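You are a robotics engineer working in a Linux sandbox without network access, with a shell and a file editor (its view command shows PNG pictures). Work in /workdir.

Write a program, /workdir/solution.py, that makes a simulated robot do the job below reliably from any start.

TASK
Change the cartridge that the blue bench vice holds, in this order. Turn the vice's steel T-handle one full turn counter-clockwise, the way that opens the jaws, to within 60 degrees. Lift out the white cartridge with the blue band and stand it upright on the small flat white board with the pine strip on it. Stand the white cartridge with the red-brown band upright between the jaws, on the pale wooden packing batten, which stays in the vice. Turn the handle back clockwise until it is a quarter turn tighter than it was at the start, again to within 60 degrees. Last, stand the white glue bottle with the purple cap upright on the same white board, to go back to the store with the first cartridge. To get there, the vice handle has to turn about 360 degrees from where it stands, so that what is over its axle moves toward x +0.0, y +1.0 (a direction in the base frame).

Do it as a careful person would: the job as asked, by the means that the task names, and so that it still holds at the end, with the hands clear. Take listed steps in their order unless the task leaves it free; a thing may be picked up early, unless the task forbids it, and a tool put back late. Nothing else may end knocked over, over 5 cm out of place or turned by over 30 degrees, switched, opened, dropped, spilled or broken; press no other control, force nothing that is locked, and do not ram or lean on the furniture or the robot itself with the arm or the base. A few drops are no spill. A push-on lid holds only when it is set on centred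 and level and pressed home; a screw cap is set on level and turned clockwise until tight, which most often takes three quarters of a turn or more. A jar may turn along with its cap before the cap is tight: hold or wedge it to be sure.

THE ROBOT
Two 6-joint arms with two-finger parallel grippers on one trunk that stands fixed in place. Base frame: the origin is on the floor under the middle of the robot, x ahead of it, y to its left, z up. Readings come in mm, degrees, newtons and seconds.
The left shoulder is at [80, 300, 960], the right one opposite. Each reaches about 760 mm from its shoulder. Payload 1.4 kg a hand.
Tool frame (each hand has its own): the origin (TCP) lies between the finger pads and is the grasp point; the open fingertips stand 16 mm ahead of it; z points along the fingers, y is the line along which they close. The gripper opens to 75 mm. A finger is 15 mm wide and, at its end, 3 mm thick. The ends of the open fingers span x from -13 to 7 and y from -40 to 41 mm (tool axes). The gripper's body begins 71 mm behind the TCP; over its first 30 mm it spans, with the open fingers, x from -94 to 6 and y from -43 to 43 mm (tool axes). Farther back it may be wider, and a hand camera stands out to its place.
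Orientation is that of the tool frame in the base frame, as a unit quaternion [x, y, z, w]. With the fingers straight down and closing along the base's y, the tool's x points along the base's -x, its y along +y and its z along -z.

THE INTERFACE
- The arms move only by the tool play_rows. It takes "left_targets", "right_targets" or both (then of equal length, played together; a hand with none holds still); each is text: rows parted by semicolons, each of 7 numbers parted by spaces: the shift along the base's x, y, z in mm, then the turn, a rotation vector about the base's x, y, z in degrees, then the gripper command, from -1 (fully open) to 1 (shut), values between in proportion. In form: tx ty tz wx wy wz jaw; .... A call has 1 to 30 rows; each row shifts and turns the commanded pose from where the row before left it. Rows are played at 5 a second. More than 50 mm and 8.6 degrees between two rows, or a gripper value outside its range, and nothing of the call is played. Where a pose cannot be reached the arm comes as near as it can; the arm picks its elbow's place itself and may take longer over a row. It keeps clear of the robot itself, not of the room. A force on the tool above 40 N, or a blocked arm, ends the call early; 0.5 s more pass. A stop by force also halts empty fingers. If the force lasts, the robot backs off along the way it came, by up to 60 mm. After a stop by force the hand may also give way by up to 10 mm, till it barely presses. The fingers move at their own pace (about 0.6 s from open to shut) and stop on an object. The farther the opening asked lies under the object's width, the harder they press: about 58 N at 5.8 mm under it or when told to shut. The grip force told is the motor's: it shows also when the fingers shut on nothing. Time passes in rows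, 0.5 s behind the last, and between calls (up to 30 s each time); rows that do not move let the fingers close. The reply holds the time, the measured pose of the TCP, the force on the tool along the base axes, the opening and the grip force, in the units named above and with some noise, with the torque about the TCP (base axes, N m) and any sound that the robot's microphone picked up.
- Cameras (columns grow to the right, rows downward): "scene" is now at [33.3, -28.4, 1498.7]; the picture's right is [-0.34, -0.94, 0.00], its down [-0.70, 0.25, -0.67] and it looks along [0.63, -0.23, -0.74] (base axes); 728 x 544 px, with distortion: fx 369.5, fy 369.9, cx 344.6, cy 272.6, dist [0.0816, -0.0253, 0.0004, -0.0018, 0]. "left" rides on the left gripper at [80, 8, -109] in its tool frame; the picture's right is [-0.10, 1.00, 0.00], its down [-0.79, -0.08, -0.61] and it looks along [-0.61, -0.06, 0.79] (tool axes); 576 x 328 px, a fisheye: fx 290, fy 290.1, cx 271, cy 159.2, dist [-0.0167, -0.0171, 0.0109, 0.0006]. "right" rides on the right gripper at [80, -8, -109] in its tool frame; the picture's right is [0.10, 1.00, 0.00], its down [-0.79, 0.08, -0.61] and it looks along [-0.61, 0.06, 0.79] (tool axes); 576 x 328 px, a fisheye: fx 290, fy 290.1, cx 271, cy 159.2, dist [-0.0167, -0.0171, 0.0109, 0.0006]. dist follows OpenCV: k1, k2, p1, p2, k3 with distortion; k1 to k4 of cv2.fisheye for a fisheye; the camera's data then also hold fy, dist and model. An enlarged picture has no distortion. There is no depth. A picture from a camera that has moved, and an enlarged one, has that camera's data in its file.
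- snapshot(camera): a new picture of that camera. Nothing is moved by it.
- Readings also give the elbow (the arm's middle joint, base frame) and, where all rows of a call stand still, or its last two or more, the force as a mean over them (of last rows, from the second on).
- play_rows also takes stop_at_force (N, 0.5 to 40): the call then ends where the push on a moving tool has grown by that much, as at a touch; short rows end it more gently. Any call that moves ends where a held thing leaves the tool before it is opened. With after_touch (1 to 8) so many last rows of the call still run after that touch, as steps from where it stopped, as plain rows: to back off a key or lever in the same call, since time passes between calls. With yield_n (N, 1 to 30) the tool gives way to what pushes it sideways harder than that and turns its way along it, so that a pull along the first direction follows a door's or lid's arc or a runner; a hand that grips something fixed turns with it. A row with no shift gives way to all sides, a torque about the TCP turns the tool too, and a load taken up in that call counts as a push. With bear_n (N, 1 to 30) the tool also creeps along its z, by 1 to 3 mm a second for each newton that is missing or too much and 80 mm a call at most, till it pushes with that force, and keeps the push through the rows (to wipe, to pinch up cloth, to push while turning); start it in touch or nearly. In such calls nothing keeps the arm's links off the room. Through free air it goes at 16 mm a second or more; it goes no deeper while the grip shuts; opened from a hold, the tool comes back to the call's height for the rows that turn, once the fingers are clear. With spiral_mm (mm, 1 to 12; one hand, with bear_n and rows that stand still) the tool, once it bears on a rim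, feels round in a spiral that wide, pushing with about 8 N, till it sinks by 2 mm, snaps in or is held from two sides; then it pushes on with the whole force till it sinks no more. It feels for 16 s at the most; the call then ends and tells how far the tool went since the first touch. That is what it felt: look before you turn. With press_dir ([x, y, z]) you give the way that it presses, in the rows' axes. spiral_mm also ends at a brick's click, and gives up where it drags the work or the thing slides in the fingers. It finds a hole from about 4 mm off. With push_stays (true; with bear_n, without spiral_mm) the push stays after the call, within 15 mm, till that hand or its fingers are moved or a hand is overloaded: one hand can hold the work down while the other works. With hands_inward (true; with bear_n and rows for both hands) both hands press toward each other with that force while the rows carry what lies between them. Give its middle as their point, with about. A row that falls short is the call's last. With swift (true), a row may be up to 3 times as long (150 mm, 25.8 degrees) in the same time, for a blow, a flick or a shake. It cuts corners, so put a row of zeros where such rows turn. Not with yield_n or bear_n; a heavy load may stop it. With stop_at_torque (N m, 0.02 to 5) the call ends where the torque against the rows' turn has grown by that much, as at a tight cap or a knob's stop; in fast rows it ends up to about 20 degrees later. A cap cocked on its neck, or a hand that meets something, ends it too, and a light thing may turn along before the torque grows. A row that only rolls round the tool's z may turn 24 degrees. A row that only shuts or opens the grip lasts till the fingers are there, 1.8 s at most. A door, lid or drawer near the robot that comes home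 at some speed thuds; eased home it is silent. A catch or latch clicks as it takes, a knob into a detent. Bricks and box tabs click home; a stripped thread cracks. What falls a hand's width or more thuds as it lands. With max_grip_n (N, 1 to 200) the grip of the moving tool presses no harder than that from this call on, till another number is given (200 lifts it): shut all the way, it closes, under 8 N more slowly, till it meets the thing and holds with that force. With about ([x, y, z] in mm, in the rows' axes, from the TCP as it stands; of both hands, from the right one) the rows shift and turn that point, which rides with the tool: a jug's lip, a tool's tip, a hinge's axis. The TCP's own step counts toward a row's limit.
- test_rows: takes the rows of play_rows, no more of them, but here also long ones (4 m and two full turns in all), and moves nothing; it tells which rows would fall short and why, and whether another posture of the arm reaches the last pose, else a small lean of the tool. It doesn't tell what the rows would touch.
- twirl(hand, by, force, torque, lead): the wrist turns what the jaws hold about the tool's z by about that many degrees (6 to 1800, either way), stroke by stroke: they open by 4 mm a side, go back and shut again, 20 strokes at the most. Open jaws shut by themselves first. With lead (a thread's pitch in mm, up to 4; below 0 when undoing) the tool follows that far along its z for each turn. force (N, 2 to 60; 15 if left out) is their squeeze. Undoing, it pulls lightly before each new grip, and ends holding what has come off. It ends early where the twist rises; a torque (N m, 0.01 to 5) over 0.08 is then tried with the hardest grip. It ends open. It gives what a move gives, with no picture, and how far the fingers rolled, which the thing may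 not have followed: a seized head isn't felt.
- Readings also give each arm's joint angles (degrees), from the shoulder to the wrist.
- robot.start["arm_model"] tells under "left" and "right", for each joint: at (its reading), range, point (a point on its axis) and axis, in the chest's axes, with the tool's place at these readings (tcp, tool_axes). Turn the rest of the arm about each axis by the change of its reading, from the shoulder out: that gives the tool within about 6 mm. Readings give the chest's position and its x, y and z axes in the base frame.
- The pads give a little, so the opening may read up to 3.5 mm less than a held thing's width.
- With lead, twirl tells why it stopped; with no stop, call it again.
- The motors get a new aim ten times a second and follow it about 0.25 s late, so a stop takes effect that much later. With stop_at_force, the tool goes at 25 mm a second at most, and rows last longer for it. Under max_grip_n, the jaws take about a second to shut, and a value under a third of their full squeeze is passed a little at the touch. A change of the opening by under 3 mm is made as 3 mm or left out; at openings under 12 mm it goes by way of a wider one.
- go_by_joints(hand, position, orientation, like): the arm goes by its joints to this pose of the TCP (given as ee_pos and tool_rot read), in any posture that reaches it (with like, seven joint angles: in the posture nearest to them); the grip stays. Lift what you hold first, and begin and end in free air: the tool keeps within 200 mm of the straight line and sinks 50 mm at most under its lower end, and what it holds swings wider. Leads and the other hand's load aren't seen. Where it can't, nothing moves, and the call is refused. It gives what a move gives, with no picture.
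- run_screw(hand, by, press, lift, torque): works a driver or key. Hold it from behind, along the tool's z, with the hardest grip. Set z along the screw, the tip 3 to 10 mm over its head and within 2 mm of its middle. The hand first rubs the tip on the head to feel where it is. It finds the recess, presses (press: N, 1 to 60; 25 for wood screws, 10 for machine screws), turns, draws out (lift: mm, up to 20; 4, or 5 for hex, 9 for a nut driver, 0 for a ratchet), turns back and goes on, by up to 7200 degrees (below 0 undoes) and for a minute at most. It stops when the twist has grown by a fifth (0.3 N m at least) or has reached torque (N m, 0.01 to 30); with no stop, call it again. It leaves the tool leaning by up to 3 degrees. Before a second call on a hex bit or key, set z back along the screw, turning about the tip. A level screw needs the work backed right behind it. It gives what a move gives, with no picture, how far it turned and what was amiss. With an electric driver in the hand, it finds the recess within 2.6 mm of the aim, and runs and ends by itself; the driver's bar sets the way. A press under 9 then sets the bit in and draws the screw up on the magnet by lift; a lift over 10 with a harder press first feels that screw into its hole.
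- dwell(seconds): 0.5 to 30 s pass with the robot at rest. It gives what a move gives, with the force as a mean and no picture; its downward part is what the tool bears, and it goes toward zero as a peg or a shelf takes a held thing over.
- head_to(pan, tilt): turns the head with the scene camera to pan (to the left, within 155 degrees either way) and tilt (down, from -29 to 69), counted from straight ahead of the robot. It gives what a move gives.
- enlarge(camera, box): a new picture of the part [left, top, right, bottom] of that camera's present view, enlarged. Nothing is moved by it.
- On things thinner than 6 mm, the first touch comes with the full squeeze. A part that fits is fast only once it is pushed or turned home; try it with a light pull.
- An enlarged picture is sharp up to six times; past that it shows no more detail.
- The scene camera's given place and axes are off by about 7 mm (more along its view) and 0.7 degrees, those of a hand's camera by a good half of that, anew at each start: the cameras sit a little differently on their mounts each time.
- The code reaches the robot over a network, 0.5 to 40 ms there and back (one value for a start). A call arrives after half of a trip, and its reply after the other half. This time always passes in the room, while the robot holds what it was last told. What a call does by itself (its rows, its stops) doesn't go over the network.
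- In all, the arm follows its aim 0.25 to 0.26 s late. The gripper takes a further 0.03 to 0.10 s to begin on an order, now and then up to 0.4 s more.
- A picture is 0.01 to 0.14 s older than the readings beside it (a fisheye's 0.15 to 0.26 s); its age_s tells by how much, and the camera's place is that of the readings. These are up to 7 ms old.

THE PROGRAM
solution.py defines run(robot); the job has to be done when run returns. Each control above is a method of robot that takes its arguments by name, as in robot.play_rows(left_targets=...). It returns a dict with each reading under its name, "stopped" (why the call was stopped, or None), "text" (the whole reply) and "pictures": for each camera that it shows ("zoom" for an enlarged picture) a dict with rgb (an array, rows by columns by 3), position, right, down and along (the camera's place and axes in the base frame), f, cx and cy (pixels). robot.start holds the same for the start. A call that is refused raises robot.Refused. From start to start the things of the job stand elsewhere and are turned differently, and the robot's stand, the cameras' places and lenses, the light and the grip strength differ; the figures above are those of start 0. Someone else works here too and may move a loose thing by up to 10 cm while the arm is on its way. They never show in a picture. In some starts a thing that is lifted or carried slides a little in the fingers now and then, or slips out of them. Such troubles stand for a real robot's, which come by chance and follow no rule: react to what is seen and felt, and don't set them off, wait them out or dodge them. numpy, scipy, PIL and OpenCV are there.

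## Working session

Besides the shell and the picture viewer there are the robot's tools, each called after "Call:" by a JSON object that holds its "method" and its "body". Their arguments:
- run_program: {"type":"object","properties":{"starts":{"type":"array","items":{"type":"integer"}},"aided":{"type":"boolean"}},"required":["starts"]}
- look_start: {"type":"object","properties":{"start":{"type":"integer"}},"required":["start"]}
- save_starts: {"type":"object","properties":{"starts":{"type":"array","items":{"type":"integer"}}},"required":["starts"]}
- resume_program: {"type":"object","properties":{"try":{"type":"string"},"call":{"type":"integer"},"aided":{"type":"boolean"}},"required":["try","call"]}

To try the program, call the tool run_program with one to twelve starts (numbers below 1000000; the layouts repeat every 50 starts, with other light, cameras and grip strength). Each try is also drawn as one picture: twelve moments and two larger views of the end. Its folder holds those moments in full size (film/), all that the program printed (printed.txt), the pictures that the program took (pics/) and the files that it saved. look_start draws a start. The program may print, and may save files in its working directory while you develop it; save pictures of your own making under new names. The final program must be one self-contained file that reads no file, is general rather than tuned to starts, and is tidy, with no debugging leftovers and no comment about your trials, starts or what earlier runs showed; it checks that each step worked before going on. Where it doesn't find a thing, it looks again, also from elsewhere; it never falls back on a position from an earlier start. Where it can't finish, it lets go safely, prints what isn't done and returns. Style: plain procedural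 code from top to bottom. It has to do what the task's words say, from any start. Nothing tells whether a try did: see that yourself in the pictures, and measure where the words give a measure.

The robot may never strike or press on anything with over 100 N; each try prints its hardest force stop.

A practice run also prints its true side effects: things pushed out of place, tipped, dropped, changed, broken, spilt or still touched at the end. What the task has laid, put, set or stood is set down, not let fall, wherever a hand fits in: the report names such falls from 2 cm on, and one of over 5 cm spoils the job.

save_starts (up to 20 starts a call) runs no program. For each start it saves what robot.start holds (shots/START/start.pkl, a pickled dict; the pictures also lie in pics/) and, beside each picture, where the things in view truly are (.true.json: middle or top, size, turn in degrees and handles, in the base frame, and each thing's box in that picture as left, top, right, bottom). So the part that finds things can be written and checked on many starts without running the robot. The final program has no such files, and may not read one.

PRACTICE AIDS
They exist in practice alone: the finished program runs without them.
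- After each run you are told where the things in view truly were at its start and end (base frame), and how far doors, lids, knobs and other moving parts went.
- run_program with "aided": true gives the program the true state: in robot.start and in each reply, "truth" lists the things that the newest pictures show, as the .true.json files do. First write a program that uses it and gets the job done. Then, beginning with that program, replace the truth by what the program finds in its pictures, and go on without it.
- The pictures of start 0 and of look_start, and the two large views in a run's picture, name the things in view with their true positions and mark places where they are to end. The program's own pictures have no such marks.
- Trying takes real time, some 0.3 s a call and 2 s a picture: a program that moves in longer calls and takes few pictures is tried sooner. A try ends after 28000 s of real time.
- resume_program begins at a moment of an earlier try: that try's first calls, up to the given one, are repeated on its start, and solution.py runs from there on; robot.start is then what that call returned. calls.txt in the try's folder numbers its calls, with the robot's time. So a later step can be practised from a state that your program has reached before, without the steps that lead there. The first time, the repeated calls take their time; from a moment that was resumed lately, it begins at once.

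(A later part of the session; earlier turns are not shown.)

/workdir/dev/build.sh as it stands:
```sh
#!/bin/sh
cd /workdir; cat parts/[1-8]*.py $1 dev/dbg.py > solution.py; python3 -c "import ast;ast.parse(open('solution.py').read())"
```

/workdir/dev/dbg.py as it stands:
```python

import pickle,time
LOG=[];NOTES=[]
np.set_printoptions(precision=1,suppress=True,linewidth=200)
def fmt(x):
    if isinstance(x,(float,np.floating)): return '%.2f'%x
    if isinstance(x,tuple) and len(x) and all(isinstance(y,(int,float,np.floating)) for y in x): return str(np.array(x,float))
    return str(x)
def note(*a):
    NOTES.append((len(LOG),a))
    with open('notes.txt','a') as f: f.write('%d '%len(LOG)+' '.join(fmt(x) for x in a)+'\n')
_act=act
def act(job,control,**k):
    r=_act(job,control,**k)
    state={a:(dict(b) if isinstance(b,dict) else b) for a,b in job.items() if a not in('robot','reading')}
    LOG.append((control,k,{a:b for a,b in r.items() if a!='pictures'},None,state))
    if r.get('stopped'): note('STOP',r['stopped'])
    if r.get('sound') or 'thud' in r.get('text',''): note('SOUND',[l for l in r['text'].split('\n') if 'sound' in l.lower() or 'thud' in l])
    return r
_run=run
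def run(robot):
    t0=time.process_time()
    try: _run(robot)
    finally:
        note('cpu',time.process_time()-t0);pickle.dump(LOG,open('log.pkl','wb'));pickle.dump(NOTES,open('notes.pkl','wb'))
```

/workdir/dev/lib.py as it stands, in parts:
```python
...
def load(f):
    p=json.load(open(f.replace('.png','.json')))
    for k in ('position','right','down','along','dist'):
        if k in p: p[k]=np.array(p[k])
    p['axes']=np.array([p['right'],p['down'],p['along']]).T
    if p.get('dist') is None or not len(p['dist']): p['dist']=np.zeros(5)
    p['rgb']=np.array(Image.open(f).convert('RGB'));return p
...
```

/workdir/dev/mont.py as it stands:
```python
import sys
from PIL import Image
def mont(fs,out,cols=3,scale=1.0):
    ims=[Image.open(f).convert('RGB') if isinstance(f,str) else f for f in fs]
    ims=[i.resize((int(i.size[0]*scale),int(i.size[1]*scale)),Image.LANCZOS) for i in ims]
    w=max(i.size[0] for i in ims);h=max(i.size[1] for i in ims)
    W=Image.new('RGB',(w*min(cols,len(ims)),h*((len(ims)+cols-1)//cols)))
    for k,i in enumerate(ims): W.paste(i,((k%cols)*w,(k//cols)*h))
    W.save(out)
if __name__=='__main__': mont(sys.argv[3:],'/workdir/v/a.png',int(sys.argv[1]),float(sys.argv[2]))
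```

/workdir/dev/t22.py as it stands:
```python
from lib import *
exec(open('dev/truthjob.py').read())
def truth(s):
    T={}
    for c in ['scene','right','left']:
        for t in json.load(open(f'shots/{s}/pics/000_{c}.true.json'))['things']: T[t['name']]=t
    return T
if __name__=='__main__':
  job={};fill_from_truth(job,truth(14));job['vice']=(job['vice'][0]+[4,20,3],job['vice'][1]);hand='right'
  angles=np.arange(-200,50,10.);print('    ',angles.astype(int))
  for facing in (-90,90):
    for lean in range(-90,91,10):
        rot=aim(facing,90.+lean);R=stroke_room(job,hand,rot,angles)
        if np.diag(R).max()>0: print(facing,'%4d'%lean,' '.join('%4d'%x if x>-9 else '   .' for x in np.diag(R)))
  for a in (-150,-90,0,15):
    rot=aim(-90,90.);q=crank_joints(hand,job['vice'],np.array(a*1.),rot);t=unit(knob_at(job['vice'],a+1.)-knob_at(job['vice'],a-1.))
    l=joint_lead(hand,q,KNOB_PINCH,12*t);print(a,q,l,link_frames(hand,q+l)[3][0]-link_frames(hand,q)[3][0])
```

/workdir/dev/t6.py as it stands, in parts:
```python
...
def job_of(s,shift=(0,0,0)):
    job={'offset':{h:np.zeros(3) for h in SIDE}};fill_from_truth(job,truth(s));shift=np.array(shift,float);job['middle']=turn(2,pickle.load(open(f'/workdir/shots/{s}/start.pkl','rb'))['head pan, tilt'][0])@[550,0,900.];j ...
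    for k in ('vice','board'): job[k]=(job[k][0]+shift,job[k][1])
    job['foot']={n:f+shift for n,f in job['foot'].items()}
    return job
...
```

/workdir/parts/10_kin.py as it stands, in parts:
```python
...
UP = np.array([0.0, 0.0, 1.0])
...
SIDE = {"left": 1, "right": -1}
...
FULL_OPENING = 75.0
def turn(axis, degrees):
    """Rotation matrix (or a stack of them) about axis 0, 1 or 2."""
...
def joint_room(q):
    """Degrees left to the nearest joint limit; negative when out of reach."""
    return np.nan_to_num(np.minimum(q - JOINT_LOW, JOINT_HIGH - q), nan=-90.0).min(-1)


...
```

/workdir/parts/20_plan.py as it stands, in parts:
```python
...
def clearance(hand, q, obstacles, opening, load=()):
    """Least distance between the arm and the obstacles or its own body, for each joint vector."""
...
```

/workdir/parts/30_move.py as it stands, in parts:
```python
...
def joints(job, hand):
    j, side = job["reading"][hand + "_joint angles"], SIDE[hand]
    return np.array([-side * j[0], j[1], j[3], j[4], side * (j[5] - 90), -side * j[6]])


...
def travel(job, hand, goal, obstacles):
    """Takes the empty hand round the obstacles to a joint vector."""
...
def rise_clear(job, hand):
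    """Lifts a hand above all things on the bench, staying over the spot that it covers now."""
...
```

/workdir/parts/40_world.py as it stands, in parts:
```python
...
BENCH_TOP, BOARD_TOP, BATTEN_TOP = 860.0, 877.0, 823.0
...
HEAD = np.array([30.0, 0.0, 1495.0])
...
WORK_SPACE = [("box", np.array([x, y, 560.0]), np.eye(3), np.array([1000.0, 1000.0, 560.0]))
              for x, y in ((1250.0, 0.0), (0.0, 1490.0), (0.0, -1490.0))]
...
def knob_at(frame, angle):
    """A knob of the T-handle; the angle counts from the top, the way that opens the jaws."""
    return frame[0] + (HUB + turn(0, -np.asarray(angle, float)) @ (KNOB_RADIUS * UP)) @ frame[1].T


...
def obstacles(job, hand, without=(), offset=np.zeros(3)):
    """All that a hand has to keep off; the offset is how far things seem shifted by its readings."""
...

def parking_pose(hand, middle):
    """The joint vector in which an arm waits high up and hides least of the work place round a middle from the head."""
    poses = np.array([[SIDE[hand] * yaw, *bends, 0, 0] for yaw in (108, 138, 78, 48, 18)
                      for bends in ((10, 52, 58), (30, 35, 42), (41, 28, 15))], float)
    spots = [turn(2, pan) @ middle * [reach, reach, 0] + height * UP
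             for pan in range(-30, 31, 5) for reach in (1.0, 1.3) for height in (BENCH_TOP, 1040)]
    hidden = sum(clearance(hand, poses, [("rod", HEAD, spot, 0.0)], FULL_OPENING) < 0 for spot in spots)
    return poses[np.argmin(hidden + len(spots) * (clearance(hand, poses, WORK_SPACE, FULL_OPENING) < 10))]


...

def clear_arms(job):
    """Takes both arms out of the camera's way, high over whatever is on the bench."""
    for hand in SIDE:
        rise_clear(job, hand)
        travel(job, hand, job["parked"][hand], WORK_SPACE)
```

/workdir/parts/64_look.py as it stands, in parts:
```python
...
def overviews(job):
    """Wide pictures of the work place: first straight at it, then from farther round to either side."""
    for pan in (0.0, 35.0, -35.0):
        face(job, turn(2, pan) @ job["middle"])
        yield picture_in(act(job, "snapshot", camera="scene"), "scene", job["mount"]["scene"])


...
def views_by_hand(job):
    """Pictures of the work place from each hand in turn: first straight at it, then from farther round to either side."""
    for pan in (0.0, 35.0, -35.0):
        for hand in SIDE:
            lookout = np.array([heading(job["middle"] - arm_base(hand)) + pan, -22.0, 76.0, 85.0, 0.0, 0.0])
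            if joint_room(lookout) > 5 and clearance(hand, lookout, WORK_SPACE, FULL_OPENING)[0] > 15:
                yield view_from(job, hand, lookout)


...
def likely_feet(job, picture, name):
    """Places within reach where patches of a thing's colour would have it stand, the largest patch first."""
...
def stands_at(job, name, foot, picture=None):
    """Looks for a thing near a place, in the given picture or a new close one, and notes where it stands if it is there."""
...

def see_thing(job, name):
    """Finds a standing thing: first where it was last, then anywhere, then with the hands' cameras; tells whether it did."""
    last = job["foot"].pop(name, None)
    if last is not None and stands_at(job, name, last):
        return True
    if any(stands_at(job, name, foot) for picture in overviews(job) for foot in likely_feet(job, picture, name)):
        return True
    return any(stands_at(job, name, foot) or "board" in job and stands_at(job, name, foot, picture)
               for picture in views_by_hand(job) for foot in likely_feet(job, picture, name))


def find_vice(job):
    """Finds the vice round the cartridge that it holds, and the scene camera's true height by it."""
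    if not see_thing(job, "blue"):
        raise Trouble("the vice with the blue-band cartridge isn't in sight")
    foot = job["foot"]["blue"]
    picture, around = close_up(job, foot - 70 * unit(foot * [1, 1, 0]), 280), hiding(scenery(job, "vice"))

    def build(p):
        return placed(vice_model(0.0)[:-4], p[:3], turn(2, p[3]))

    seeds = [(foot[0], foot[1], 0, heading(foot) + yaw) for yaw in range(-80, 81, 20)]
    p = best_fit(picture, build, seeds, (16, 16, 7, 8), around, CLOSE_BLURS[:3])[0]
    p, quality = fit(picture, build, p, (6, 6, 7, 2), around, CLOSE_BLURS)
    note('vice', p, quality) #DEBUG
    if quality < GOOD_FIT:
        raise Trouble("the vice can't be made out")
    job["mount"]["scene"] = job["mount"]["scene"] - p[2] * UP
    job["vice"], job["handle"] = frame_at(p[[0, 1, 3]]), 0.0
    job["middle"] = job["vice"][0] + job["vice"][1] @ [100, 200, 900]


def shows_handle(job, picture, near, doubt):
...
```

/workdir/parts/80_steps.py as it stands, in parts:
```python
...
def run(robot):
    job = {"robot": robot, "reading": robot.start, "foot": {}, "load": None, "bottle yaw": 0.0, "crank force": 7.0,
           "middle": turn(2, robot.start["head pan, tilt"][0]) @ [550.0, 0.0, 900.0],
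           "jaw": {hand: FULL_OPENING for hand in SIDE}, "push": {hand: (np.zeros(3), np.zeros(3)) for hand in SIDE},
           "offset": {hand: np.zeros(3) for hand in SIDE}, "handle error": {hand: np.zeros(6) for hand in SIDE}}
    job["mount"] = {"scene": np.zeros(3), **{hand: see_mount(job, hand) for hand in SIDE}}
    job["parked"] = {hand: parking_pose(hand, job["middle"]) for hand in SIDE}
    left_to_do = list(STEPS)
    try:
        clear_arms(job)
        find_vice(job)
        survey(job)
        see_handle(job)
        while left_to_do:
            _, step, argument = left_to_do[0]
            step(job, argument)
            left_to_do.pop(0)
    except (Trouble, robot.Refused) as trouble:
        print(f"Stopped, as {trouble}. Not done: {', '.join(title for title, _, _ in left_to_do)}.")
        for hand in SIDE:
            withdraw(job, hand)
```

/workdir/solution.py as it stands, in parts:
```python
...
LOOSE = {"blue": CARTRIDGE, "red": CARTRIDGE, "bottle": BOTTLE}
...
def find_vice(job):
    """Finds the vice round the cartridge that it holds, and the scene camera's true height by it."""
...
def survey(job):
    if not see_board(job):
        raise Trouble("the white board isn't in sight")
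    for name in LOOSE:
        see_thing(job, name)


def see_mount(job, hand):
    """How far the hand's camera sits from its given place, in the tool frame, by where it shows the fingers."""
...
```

View /workdir/v/a.png

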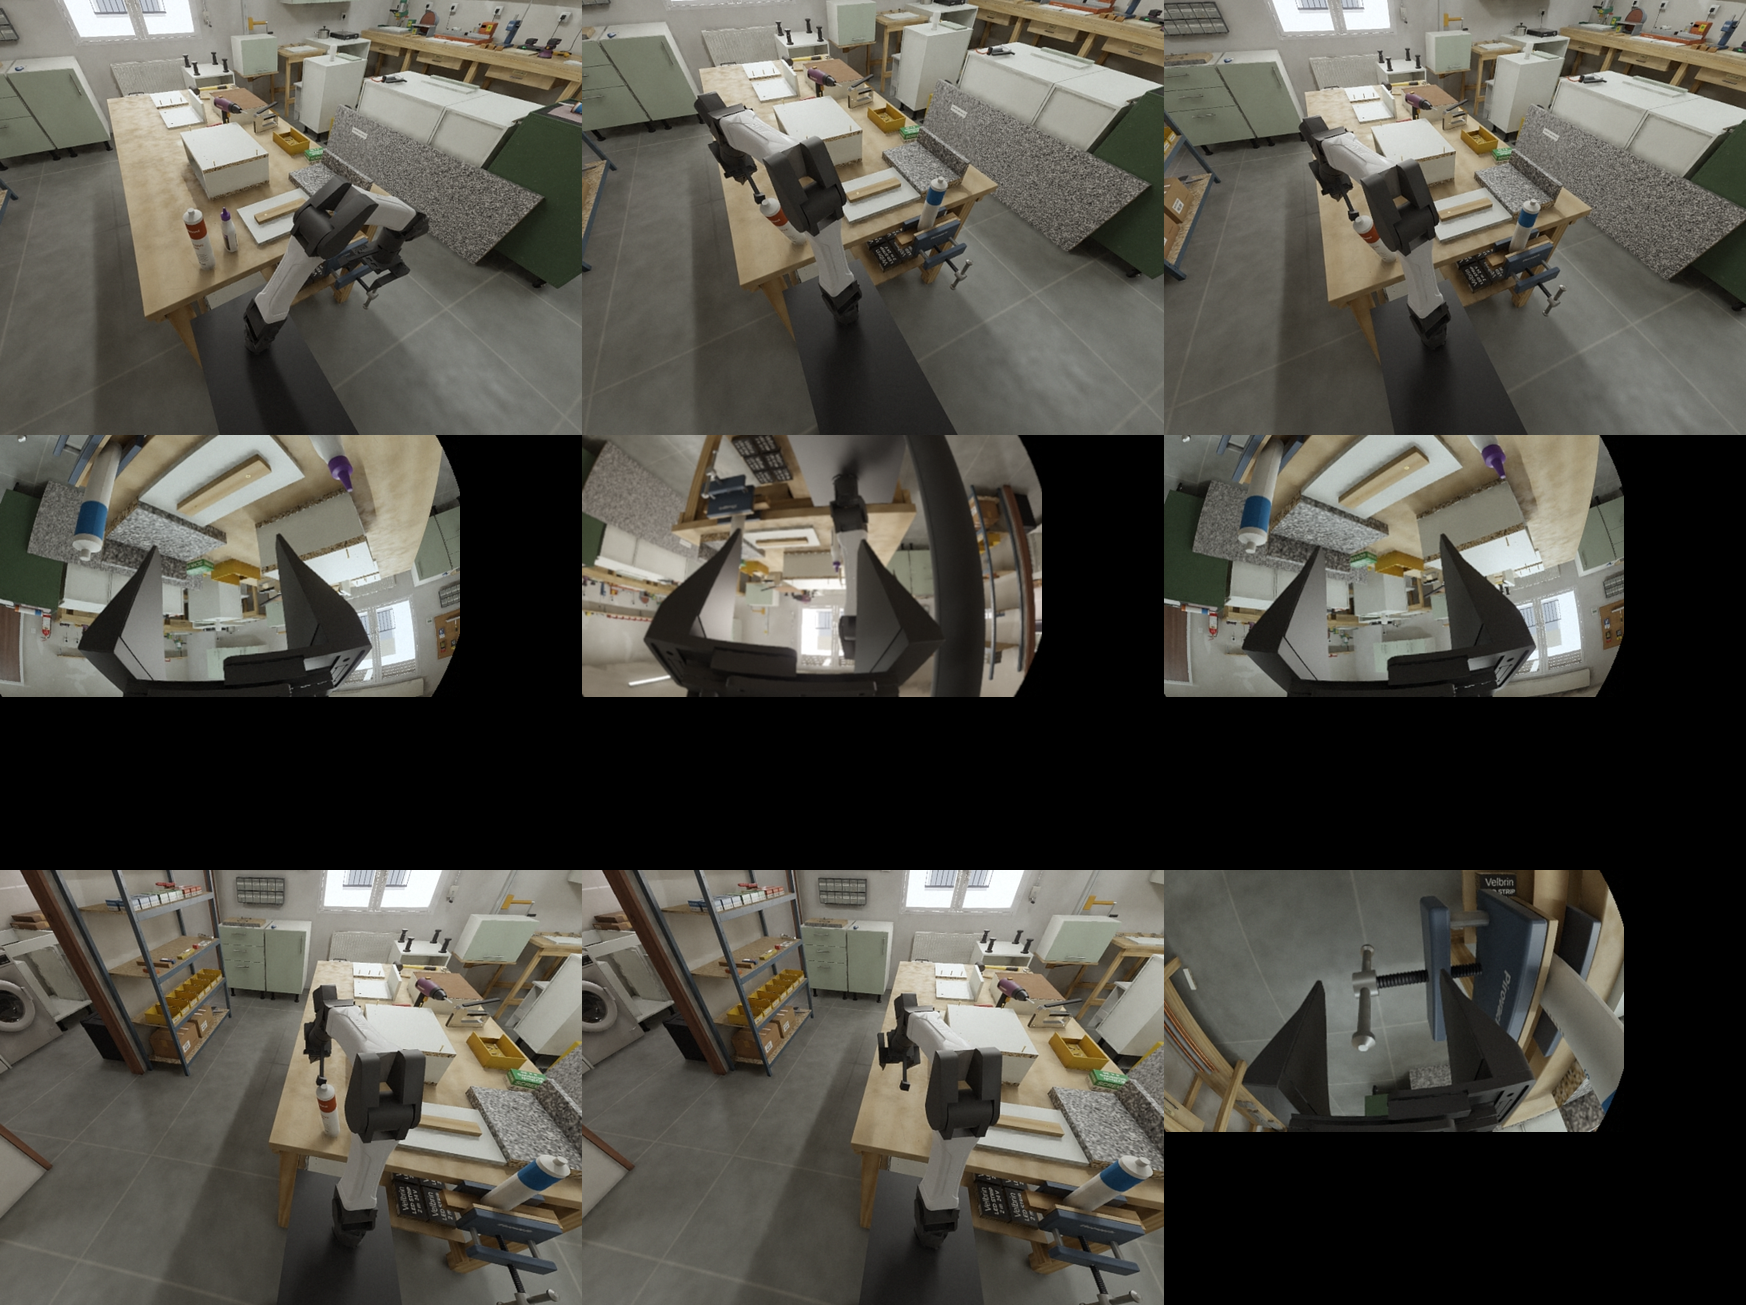

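```bash
cd /workdir; P=runs/030_start138/pics; python3 dev/mont.py 2 0.7 $P/024_scene.png $P/026_zoom.png $P/032_zoom.png $P/036_zoom.png; python3 - <<'EOF'
import pickle
for s in (38,88,138):
    L=pickle.load(open(f'/workdir/runs/030_start{s}/log.pkl','rb'));print(s,L[20][4]['parked'],L[20][4]['middle'],L[20][2]['left_joint angles'],L[0][2]['head pan, tilt'])
EOF
```

```text
Traceback (most recent call last):
  File "<stdin>", line 3, in <module>
KeyError: 'left_joint angles'
```

View /workdir/v/a.png

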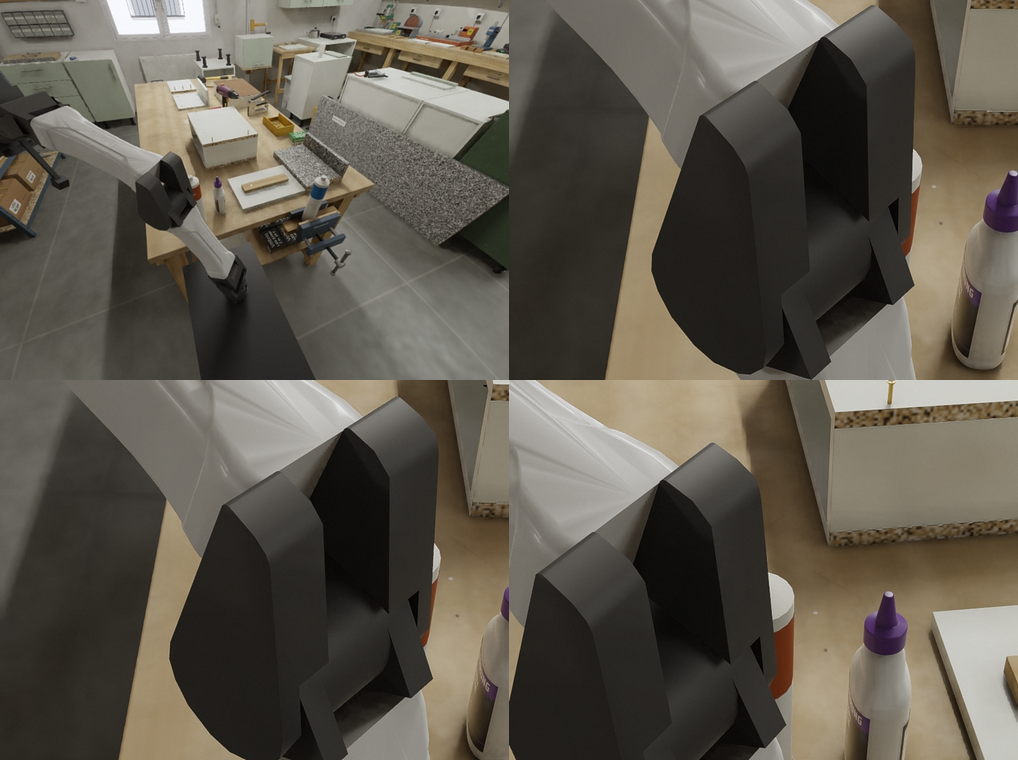

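```bash
cd /workdir; python3 - <<'EOF'
def sub(f,a,b):
    s=open(f).read();assert s.count(a)==1,(f,a,s.count(a));open(f,'w').write(s.replace(a,b))
W='parts/40_world.py';L='parts/64_look.py';S='parts/80_steps.py'
s=open(W).read();a=s.index('def parking_pose')
s=s[:a]+'''def work_spots(job):
    """Points that the head camera should see: on the vice and the bench by it or, till that is found, all round the middle."""
    if "vice" in job:
        (origin, rot), places = job["vice"], [(x, y, 0) for x in (60, 150, 240) for y in range(0, 501, 50)]
        feet = origin + np.array(places + [(0, y, 0) for y in (-60, 0, 60)]) @ rot.T
        handle = knob_at(job["vice"], np.arange(0, 360, 45))
    else:
        feet = np.array([turn(2, pan) @ job["middle"] * [reach, reach, 0] for pan in range(-30, 31, 5) for reach in (1, 1.3)])
        handle = np.zeros((0, 3))
    return np.vstack([feet + BENCH_TOP * UP, feet + 1040 * UP, handle])


def parking_pose(hand, spots, aside):
    """The joint vector in which an arm waits high up and hides fewest spots from the head.

    Aside, it is one that rather shows those which that pose still hides."""
    poses = np.array([[SIDE[hand] * yaw, *bends, 0, 0] for yaw in (108, 138, 78, 48, 18)
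                      for bends in ((10, 52, 58), (30, 35, 42), (41, 28, 15))], float)
    poses = poses[clearance(hand, poses, WORK_SPACE, FULL_OPENING) > 10]
    hidden = np.array([clearance(hand, poses, [("rod", HEAD, spot, 0.0)], FULL_OPENING) < 0 for spot in spots])
    weights = 1 + 30 * aside * hidden[:, hidden.sum(0).argmin()]
    return poses[np.argmin(weights @ hidden)]


def clear_view(job, aside=False):
    """Takes both arms out of the head camera's way, high over whatever is on the bench."""
    for hand in SIDE:
        job["parked"][hand] = parking_pose(hand, work_spots(job), aside)
        if np.abs(joints(job, hand) - job["parked"][hand]).max() > 8:
            travel(job, hand, job["parked"][hand], WORK_SPACE)


def park(job, hand):
    travel(job, hand, job["parked"][hand], obstacles(job, hand, offset=job["offset"][hand]))
    job["offset"][hand] = np.zeros(3)
'''
open(W,'w').write(s)
sub(L,'joint_room(lookout) > 5','joint_room(lookout) > 0')
s=open(L).read();a=s.index('def see_thing');b=s.index('def find_vice')
s=s[:a]+'''def search_by_head(job, name, aside):
    clear_view(job, aside)
    found = any(stands_at(job, name, foot) for picture in overviews(job) for foot in likely_feet(job, picture, name))
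    clear_view(job)
    return found


def see_thing(job, name):
    """Finds a standing thing and tells whether it did.

    It looks where the thing was last, then anywhere, then with the arms swung aside, then with the hands' cameras."""
    last = job["foot"].pop(name, None)
    if last is not None and stands_at(job, name, last) or search_by_head(job, name, False) or search_by_head(job, name, True):
        return True
    return any(stands_at(job, name, foot) or "board" in job and stands_at(job, name, foot, picture)
               for picture in views_by_hand(job) for foot in likely_feet(job, picture, name))


'''+s[b:]
open(L,'w').write(s)
sub(L,'''job["vice"][1] @ [100, 200, 900]
''','''job["vice"][1] @ [100, 200, 900]
    clear_view(job)
''')
sub(S,'''    job["parked"] = {hand: parking_pose(hand, job["middle"]) for hand in SIDE}
''','')
sub(S,'''"foot": {}, "load": None, "bottle yaw": 0.0, "crank force": 7.0,
           "middle"''','''"foot": {}, "parked": {}, "load": None,
           "bottle yaw": 0.0, "crank force": 7.0, "middle"''')
sub(S,'''        clear_arms(job)
''','''        for hand in SIDE:
            rise_clear(job, hand)
''')
s=open('dev/t6.py').read();s=s.replace("parking_pose(h,job['middle'])","parking_pose(h,work_spots(job),False)");open('dev/t6.py','w').write(s)
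EOF
cat > dev/t9.py <<'EOF'
from t6 import *
for s in range(40):
    job=job_of(s);sp=work_spots(job);j0={'middle':job['middle']};t0=time.time()
    out=[]
    for h in SIDE:
        q=parking_pose(h,sp,False);qa=parking_pose(h,sp,True);q0=parking_pose(h,work_spots(j0),False)
        n=sum(clearance(h,q,[("rod",HEAD,p,0.)],75)[0]<0 for p in sp)
        out.append(f'{h} first {q0[:2]} then {q[:2]} hides {n} aside {qa[:2]}')
    print(s,*out,'%.1f'%(time.time()-t0))
EOF
python3 dev/t9.py | grep -v "left first \[108.  10.\] then \[108.  10.\] hides 0 aside \[108.  10.\] right first \[-108.   10.\] then \[-108.   10.\] hides 0"; tail -22 parts/80_steps.py
```

```text
38 left first [138.  41.] then [138.  41.] hides 5 aside [78. 30.] right first [-108.   10.] then [-108.   10.] hides 0 aside [-108.   10.] 0.3

def run(robot):
    job = {"robot": robot, "reading": robot.start, "foot": {}, "parked": {}, "load": None,
           "bottle yaw": 0.0, "crank force": 7.0, "middle": turn(2, robot.start["head pan, tilt"][0]) @ [550.0, 0.0, 900.0],
           "jaw": {hand: FULL_OPENING for hand in SIDE}, "push": {hand: (np.zeros(3), np.zeros(3)) for hand in SIDE},
           "offset": {hand: np.zeros(3) for hand in SIDE}, "handle error": {hand: np.zeros(6) for hand in SIDE}}
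    job["mount"] = {"scene": np.zeros(3), **{hand: see_mount(job, hand) for hand in SIDE}}
    left_to_do = list(STEPS)
    try:
        for hand in SIDE:
            rise_clear(job, hand)
        find_vice(job)
        survey(job)
        see_handle(job)
        while left_to_do:
            _, step, argument = left_to_do[0]
            step(job, argument)
            left_to_do.pop(0)
    except (Trouble, robot.Refused) as trouble:
        print(f"Stopped, as {trouble}. Not done: {', '.join(title for title, _, _ in left_to_do)}.")
        for hand in SIDE:
            withdraw(job, hand)
```

```bash
cd /workdir; python3 - <<'EOF'
f='parts/80_steps.py';s=open(f).read();s=s.replace("""            rise_clear(job, hand)
        find_vice(job)""","""            rise_clear(job, hand)
        clear_view(job)
        find_vice(job)""");open(f,'w').write(s)
EOF
cat > dev/xsearch.py <<'EOF'

# development stub: exercises the fallbacks of the search and then stops
_pp=parking_pose
def run(robot):
    global search_by_head, parking_pose
    job = {"robot": robot, "reading": robot.start, "foot": {}, "parked": {}, "load": None,
           "bottle yaw": 0.0, "crank force": 7.0, "middle": turn(2, robot.start["head pan, tilt"][0]) @ [550.0, 0.0, 900.0],
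           "jaw": {hand: FULL_OPENING for hand in SIDE}, "push": {hand: (np.zeros(3), np.zeros(3)) for hand in SIDE},
           "offset": {hand: np.zeros(3) for hand in SIDE}, "handle error": {hand: np.zeros(6) for hand in SIDE}}
    job["mount"] = {"scene": np.zeros(3), **{hand: see_mount(job, hand) for hand in SIDE}}
    for hand in SIDE: rise_clear(job, hand)
    clear_view(job);find_vice(job);survey(job);true=dict(job['foot']);print('plain',true,job['parked'])
    clear_view(job,True);print('aside',job['parked']);clear_view(job)
    for k,picture in enumerate(views_by_hand(job)):
        for name in LOOSE:
            job['foot']=dict(true);job['foot'].pop(name)
            ok=any(stands_at(job,name,foot,picture) for foot in likely_feet(job,picture,name))
            print(k,name,ok and job['foot'][name]-true[name])
        job['foot']=dict(true)
EOF
sh dev/build.sh dev/xsearch.py; grep -c "development stub" solution.py
```

```text
1
```

Call:
{"method": "run_program", "body": {"starts": [138,81,82]}}

```text
start 138: the program ran to its end; ended at 114 s after 48 calls; force stops 0; side effects: none; picture: runs/031_start138/film.png
truly, at the start (base frame, mm): vice handle middle [460.0, 301.0, 777.0], turned to 720.0 degrees (shut 0.0, open 4900.0); silicone cartridge middle [440.0, 462.0, 940.0], turned 90.0 degrees; cleated board middle [341.0, 670.0, 868.0], turned -180.0 degrees; adhesive cartridge middle [17.0, 584.0, 977.0], turned -60.0 degrees; pale batten middle [460.0, 461.0, 808.0], turned 90.0 degrees; glue bottle middle [110.0, 621.0, 947.0], turned -95.0 degrees; vice jaw middle [460.0, 422.0, 813.0], slid to 6.0 (shut -2.0, open 55.0); pine cleat middle [341.0, 670.0, 886.0], turned -180.0 degrees
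truly, at the end (base frame, mm): vice handle middle [460.0, 301.0, 777.0], turned to 720.0 degrees (shut 0.0, open 4900.0); silicone cartridge middle [440.0, 462.0, 940.0], turned 90.0 degrees; cleated board middle [341.0, 670.0, 868.0], turned -180.0 degrees; adhesive cartridge middle [17.0, 584.0, 977.0], turned -60.0 degrees; pale batten middle [460.0, 461.0, 808.0], turned 90.0 degrees; glue bottle middle [110.0, 621.0, 947.0], turned -95.0 degrees
truly, parts that move: vice handle turns from 0 (shut) to 4900 (open) degrees: 720 at the start, 720 to 720 on the way, 720 at the end; vice jaw slides from -2 (shut) to 55 (open) mm: 6 at the start, 6 to 6 on the way, 6 at the end; front right carcass screw slides from -1 (shut) to 23 (open) mm: 0 at the start, 0 to 0 on the way, 0 at the end; left cleat screw slides from -1 (shut) to 27 (open) mm: 26 at the start, 26 to 26 on the way, 26 at the end
plain {'blue': array([423.2, 453.2, 823. ]), 'red': array([ 11.5, 570.7, 860. ]), 'bottle': array([102.3, 606.5, 860. ])} {'left': array([138.,  41.,  28.,  15.,   0.,   0.]), 'right': array([-108.,   10.,   52.,   58.,    0.,    0.])}
aside {'left': array([78., 30., 35., 42.,  0.,  0.]), 'right': array([-108.,   10.,   52.,   58.,    0.,    0.])}
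0 blue [11.1 -1.6  0. ]
0 red False
0 bottle False
1 blue False
1 red False
1 bottle False
2 blue False
2 red [-12.6   9.    0. ]
2 bottle [-7.2  5.6  0. ]
3 blue [ 7.5 -2.7  0. ]
3 red False
3 bottle False
4 blue False
4 red False
4 bottle False

start 81: the program ran to its end; ended at 107 s after 48 calls; force stops 0; side effects: none; picture: runs/031_start81/film.png
truly, at the start (base frame, mm): vice handle middle [609.0, -183.0, 777.0], turned to 720.0 degrees (shut 0.0, open 4900.0); silicone cartridge middle [708.0, -55.0, 940.0], turned 45.0 degrees; cleated board middle [783.0, 165.0, 868.0], turned 135.0 degrees; adhesive cartridge middle [467.0, 281.0, 977.0], turned 94.0 degrees; pale batten middle [722.0, -70.0, 808.0], turned 45.0 degrees; glue bottle middle [588.0, 272.0, 947.0], turned 42.0 degrees; vice jaw middle [694.0, -98.0, 813.0], slid to 6.0 (shut -2.0, open 55.0)
truly, at the end (base frame, mm): vice handle middle [609.0, -183.0, 777.0], turned to 720.0 degrees (shut 0.0, open 4900.0); silicone cartridge middle [708.0, -55.0, 940.0], turned 45.0 degrees; cleated board middle [783.0, 165.0, 868.0], turned 135.0 degrees; adhesive cartridge middle [467.0, 281.0, 977.0], turned 94.0 degrees; pale batten middle [722.0, -70.0, 808.0], turned 45.0 degrees; glue bottle middle [588.0, 272.0, 947.0], turned 42.0 degrees
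truly, parts that move: vice handle turns from 0 (shut) to 4900 (open) degrees: 720 at the start, 720 to 720 on the way, 720 at the end; vice jaw slides from -2 (shut) to 55 (open) mm: 6 at the start, 6 to 6 on the way, 6 at the end
plain {'blue': array([705.6, -67.3, 823. ]), 'red': array([470.6, 271.3, 860. ]), 'bottle': array([589.5, 261.8, 860. ])} {'left': array([108.,  10.,  52.,  58.,   0.,   0.]), 'right': array([-108.,   10.,   52.,   58.,    0.,    0.])}
aside {'left': array([108.,  10.,  52.,  58.,   0.,   0.]), 'right': array([-108.,   10.,   52.,   58.,    0.,    0.])}
0 blue [-7.4 -2.9  0. ]
0 red [-28.1   7.2   0. ]
0 bottle False
1 blue False
1 red False
1 bottle [12.  12.9  0. ]
2 blue [  1.2 -10.    0. ]
2 red [-20.3   6.5   0. ]
2 bottle False
3 blue False
3 red False
3 bottle [-14.5  -6.6   0. ]
4 blue [ 10.  -11.8   0. ]
4 red [16.9  4.7  0. ]
4 bottle False
5 blue False
5 red [-14.2 -13.    0. ]
5 bottle [-7.8 -7.1  0. ]

start 82: the program ran to its end; ended at 95 s after 44 calls; force stops 0; side effects: none; picture: runs/031_start82/film.png
truly, at the start (base frame, mm): vice handle middle [201.0, -510.0, 777.0], turned to 720.0 degrees (shut 0.0, open 4900.0); silicone cartridge middle [362.0, -490.0, 940.0], turned 0.0 degrees; cleated board middle [525.0, -450.0, 868.0], turned 90.0 degrees; adhesive cartridge middle [463.0, -64.0, 977.0], turned 169.0 degrees; pale batten middle [361.0, -510.0, 808.0], turned 0.0 degrees; glue bottle middle [540.0, -188.0, 947.0], turned 143.0 degrees; vice jaw middle [322.0, -510.0, 813.0], slid to 6.0 (shut -2.0, open 55.0); pine cleat middle [525.0, -450.0, 886.0], turned 90.0 degrees; worktop end piece middle [575.0, -700.0, 914.0], turned 0.0 degrees
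truly, at the end (base frame, mm): vice handle middle [201.0, -510.0, 777.0], turned to 720.0 degrees (shut 0.0, open 4900.0); silicone cartridge middle [362.0, -490.0, 940.0], turned 0.0 degrees; cleated board middle [525.0, -450.0, 868.0], turned 90.0 degrees; adhesive cartridge middle [463.0, -64.0, 977.0], turned 169.0 degrees; pale batten middle [361.0, -510.0, 808.0], turned 0.0 degrees; glue bottle middle [540.0, -188.0, 947.0], turned 143.0 degrees
truly, parts that move: vice handle turns from 0 (shut) to 4900 (open) degrees: 720 at the start, 720 to 720 on the way, 720 at the end; vice jaw slides from -2 (shut) to 55 (open) mm: 6 at the start, 6 to 6 on the way, 6 at the end; left cleat screw slides from -1 (shut) to 27 (open) mm: 26 at the start, 26 to 26 on the way, 26 at the end; right cleat screw slides from -1 (shut) to 27 (open) mm: 26 at the start, 26 to 26 on the way, 26 at the end
plain {'blue': array([ 362.3, -499.1,  823. ]), 'red': array([468.5, -70.2, 860. ]), 'bottle': array([ 545.3, -196. ,  860. ])} {'left': array([108.,  10.,  52.,  58.,   0.,   0.]), 'right': array([-108.,   10.,   52.,   58.,    0.,    0.])}
aside {'left': array([108.,  10.,  52.,  58.,   0.,   0.]), 'right': array([-108.,   10.,   52.,   58.,    0.,    0.])}
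0 blue [-6.2  9.6  0. ]
0 red [-8.2 21.   0. ]
0 bottle False
1 blue [ 2.6 -2.   0. ]
1 red [-3.5 -3.3  0. ]
1 bottle [-1.5 -2.3  0. ]
2 blue [ 3.4 -1.8  0. ]
2 red [-5.2 21.2  0. ]
2 bottle False
3 blue False
3 red [-2. -2.  0.]
3 bottle [-0.5 -0.2  0. ]
4 blue [-1.2  3.2  0. ]
4 red False
4 bottle [0.9 0.2 0. ]
```

```bash
cd /workdir; sh dev/build.sh; grep -c "development stub" solution.py
```

```text
0
```

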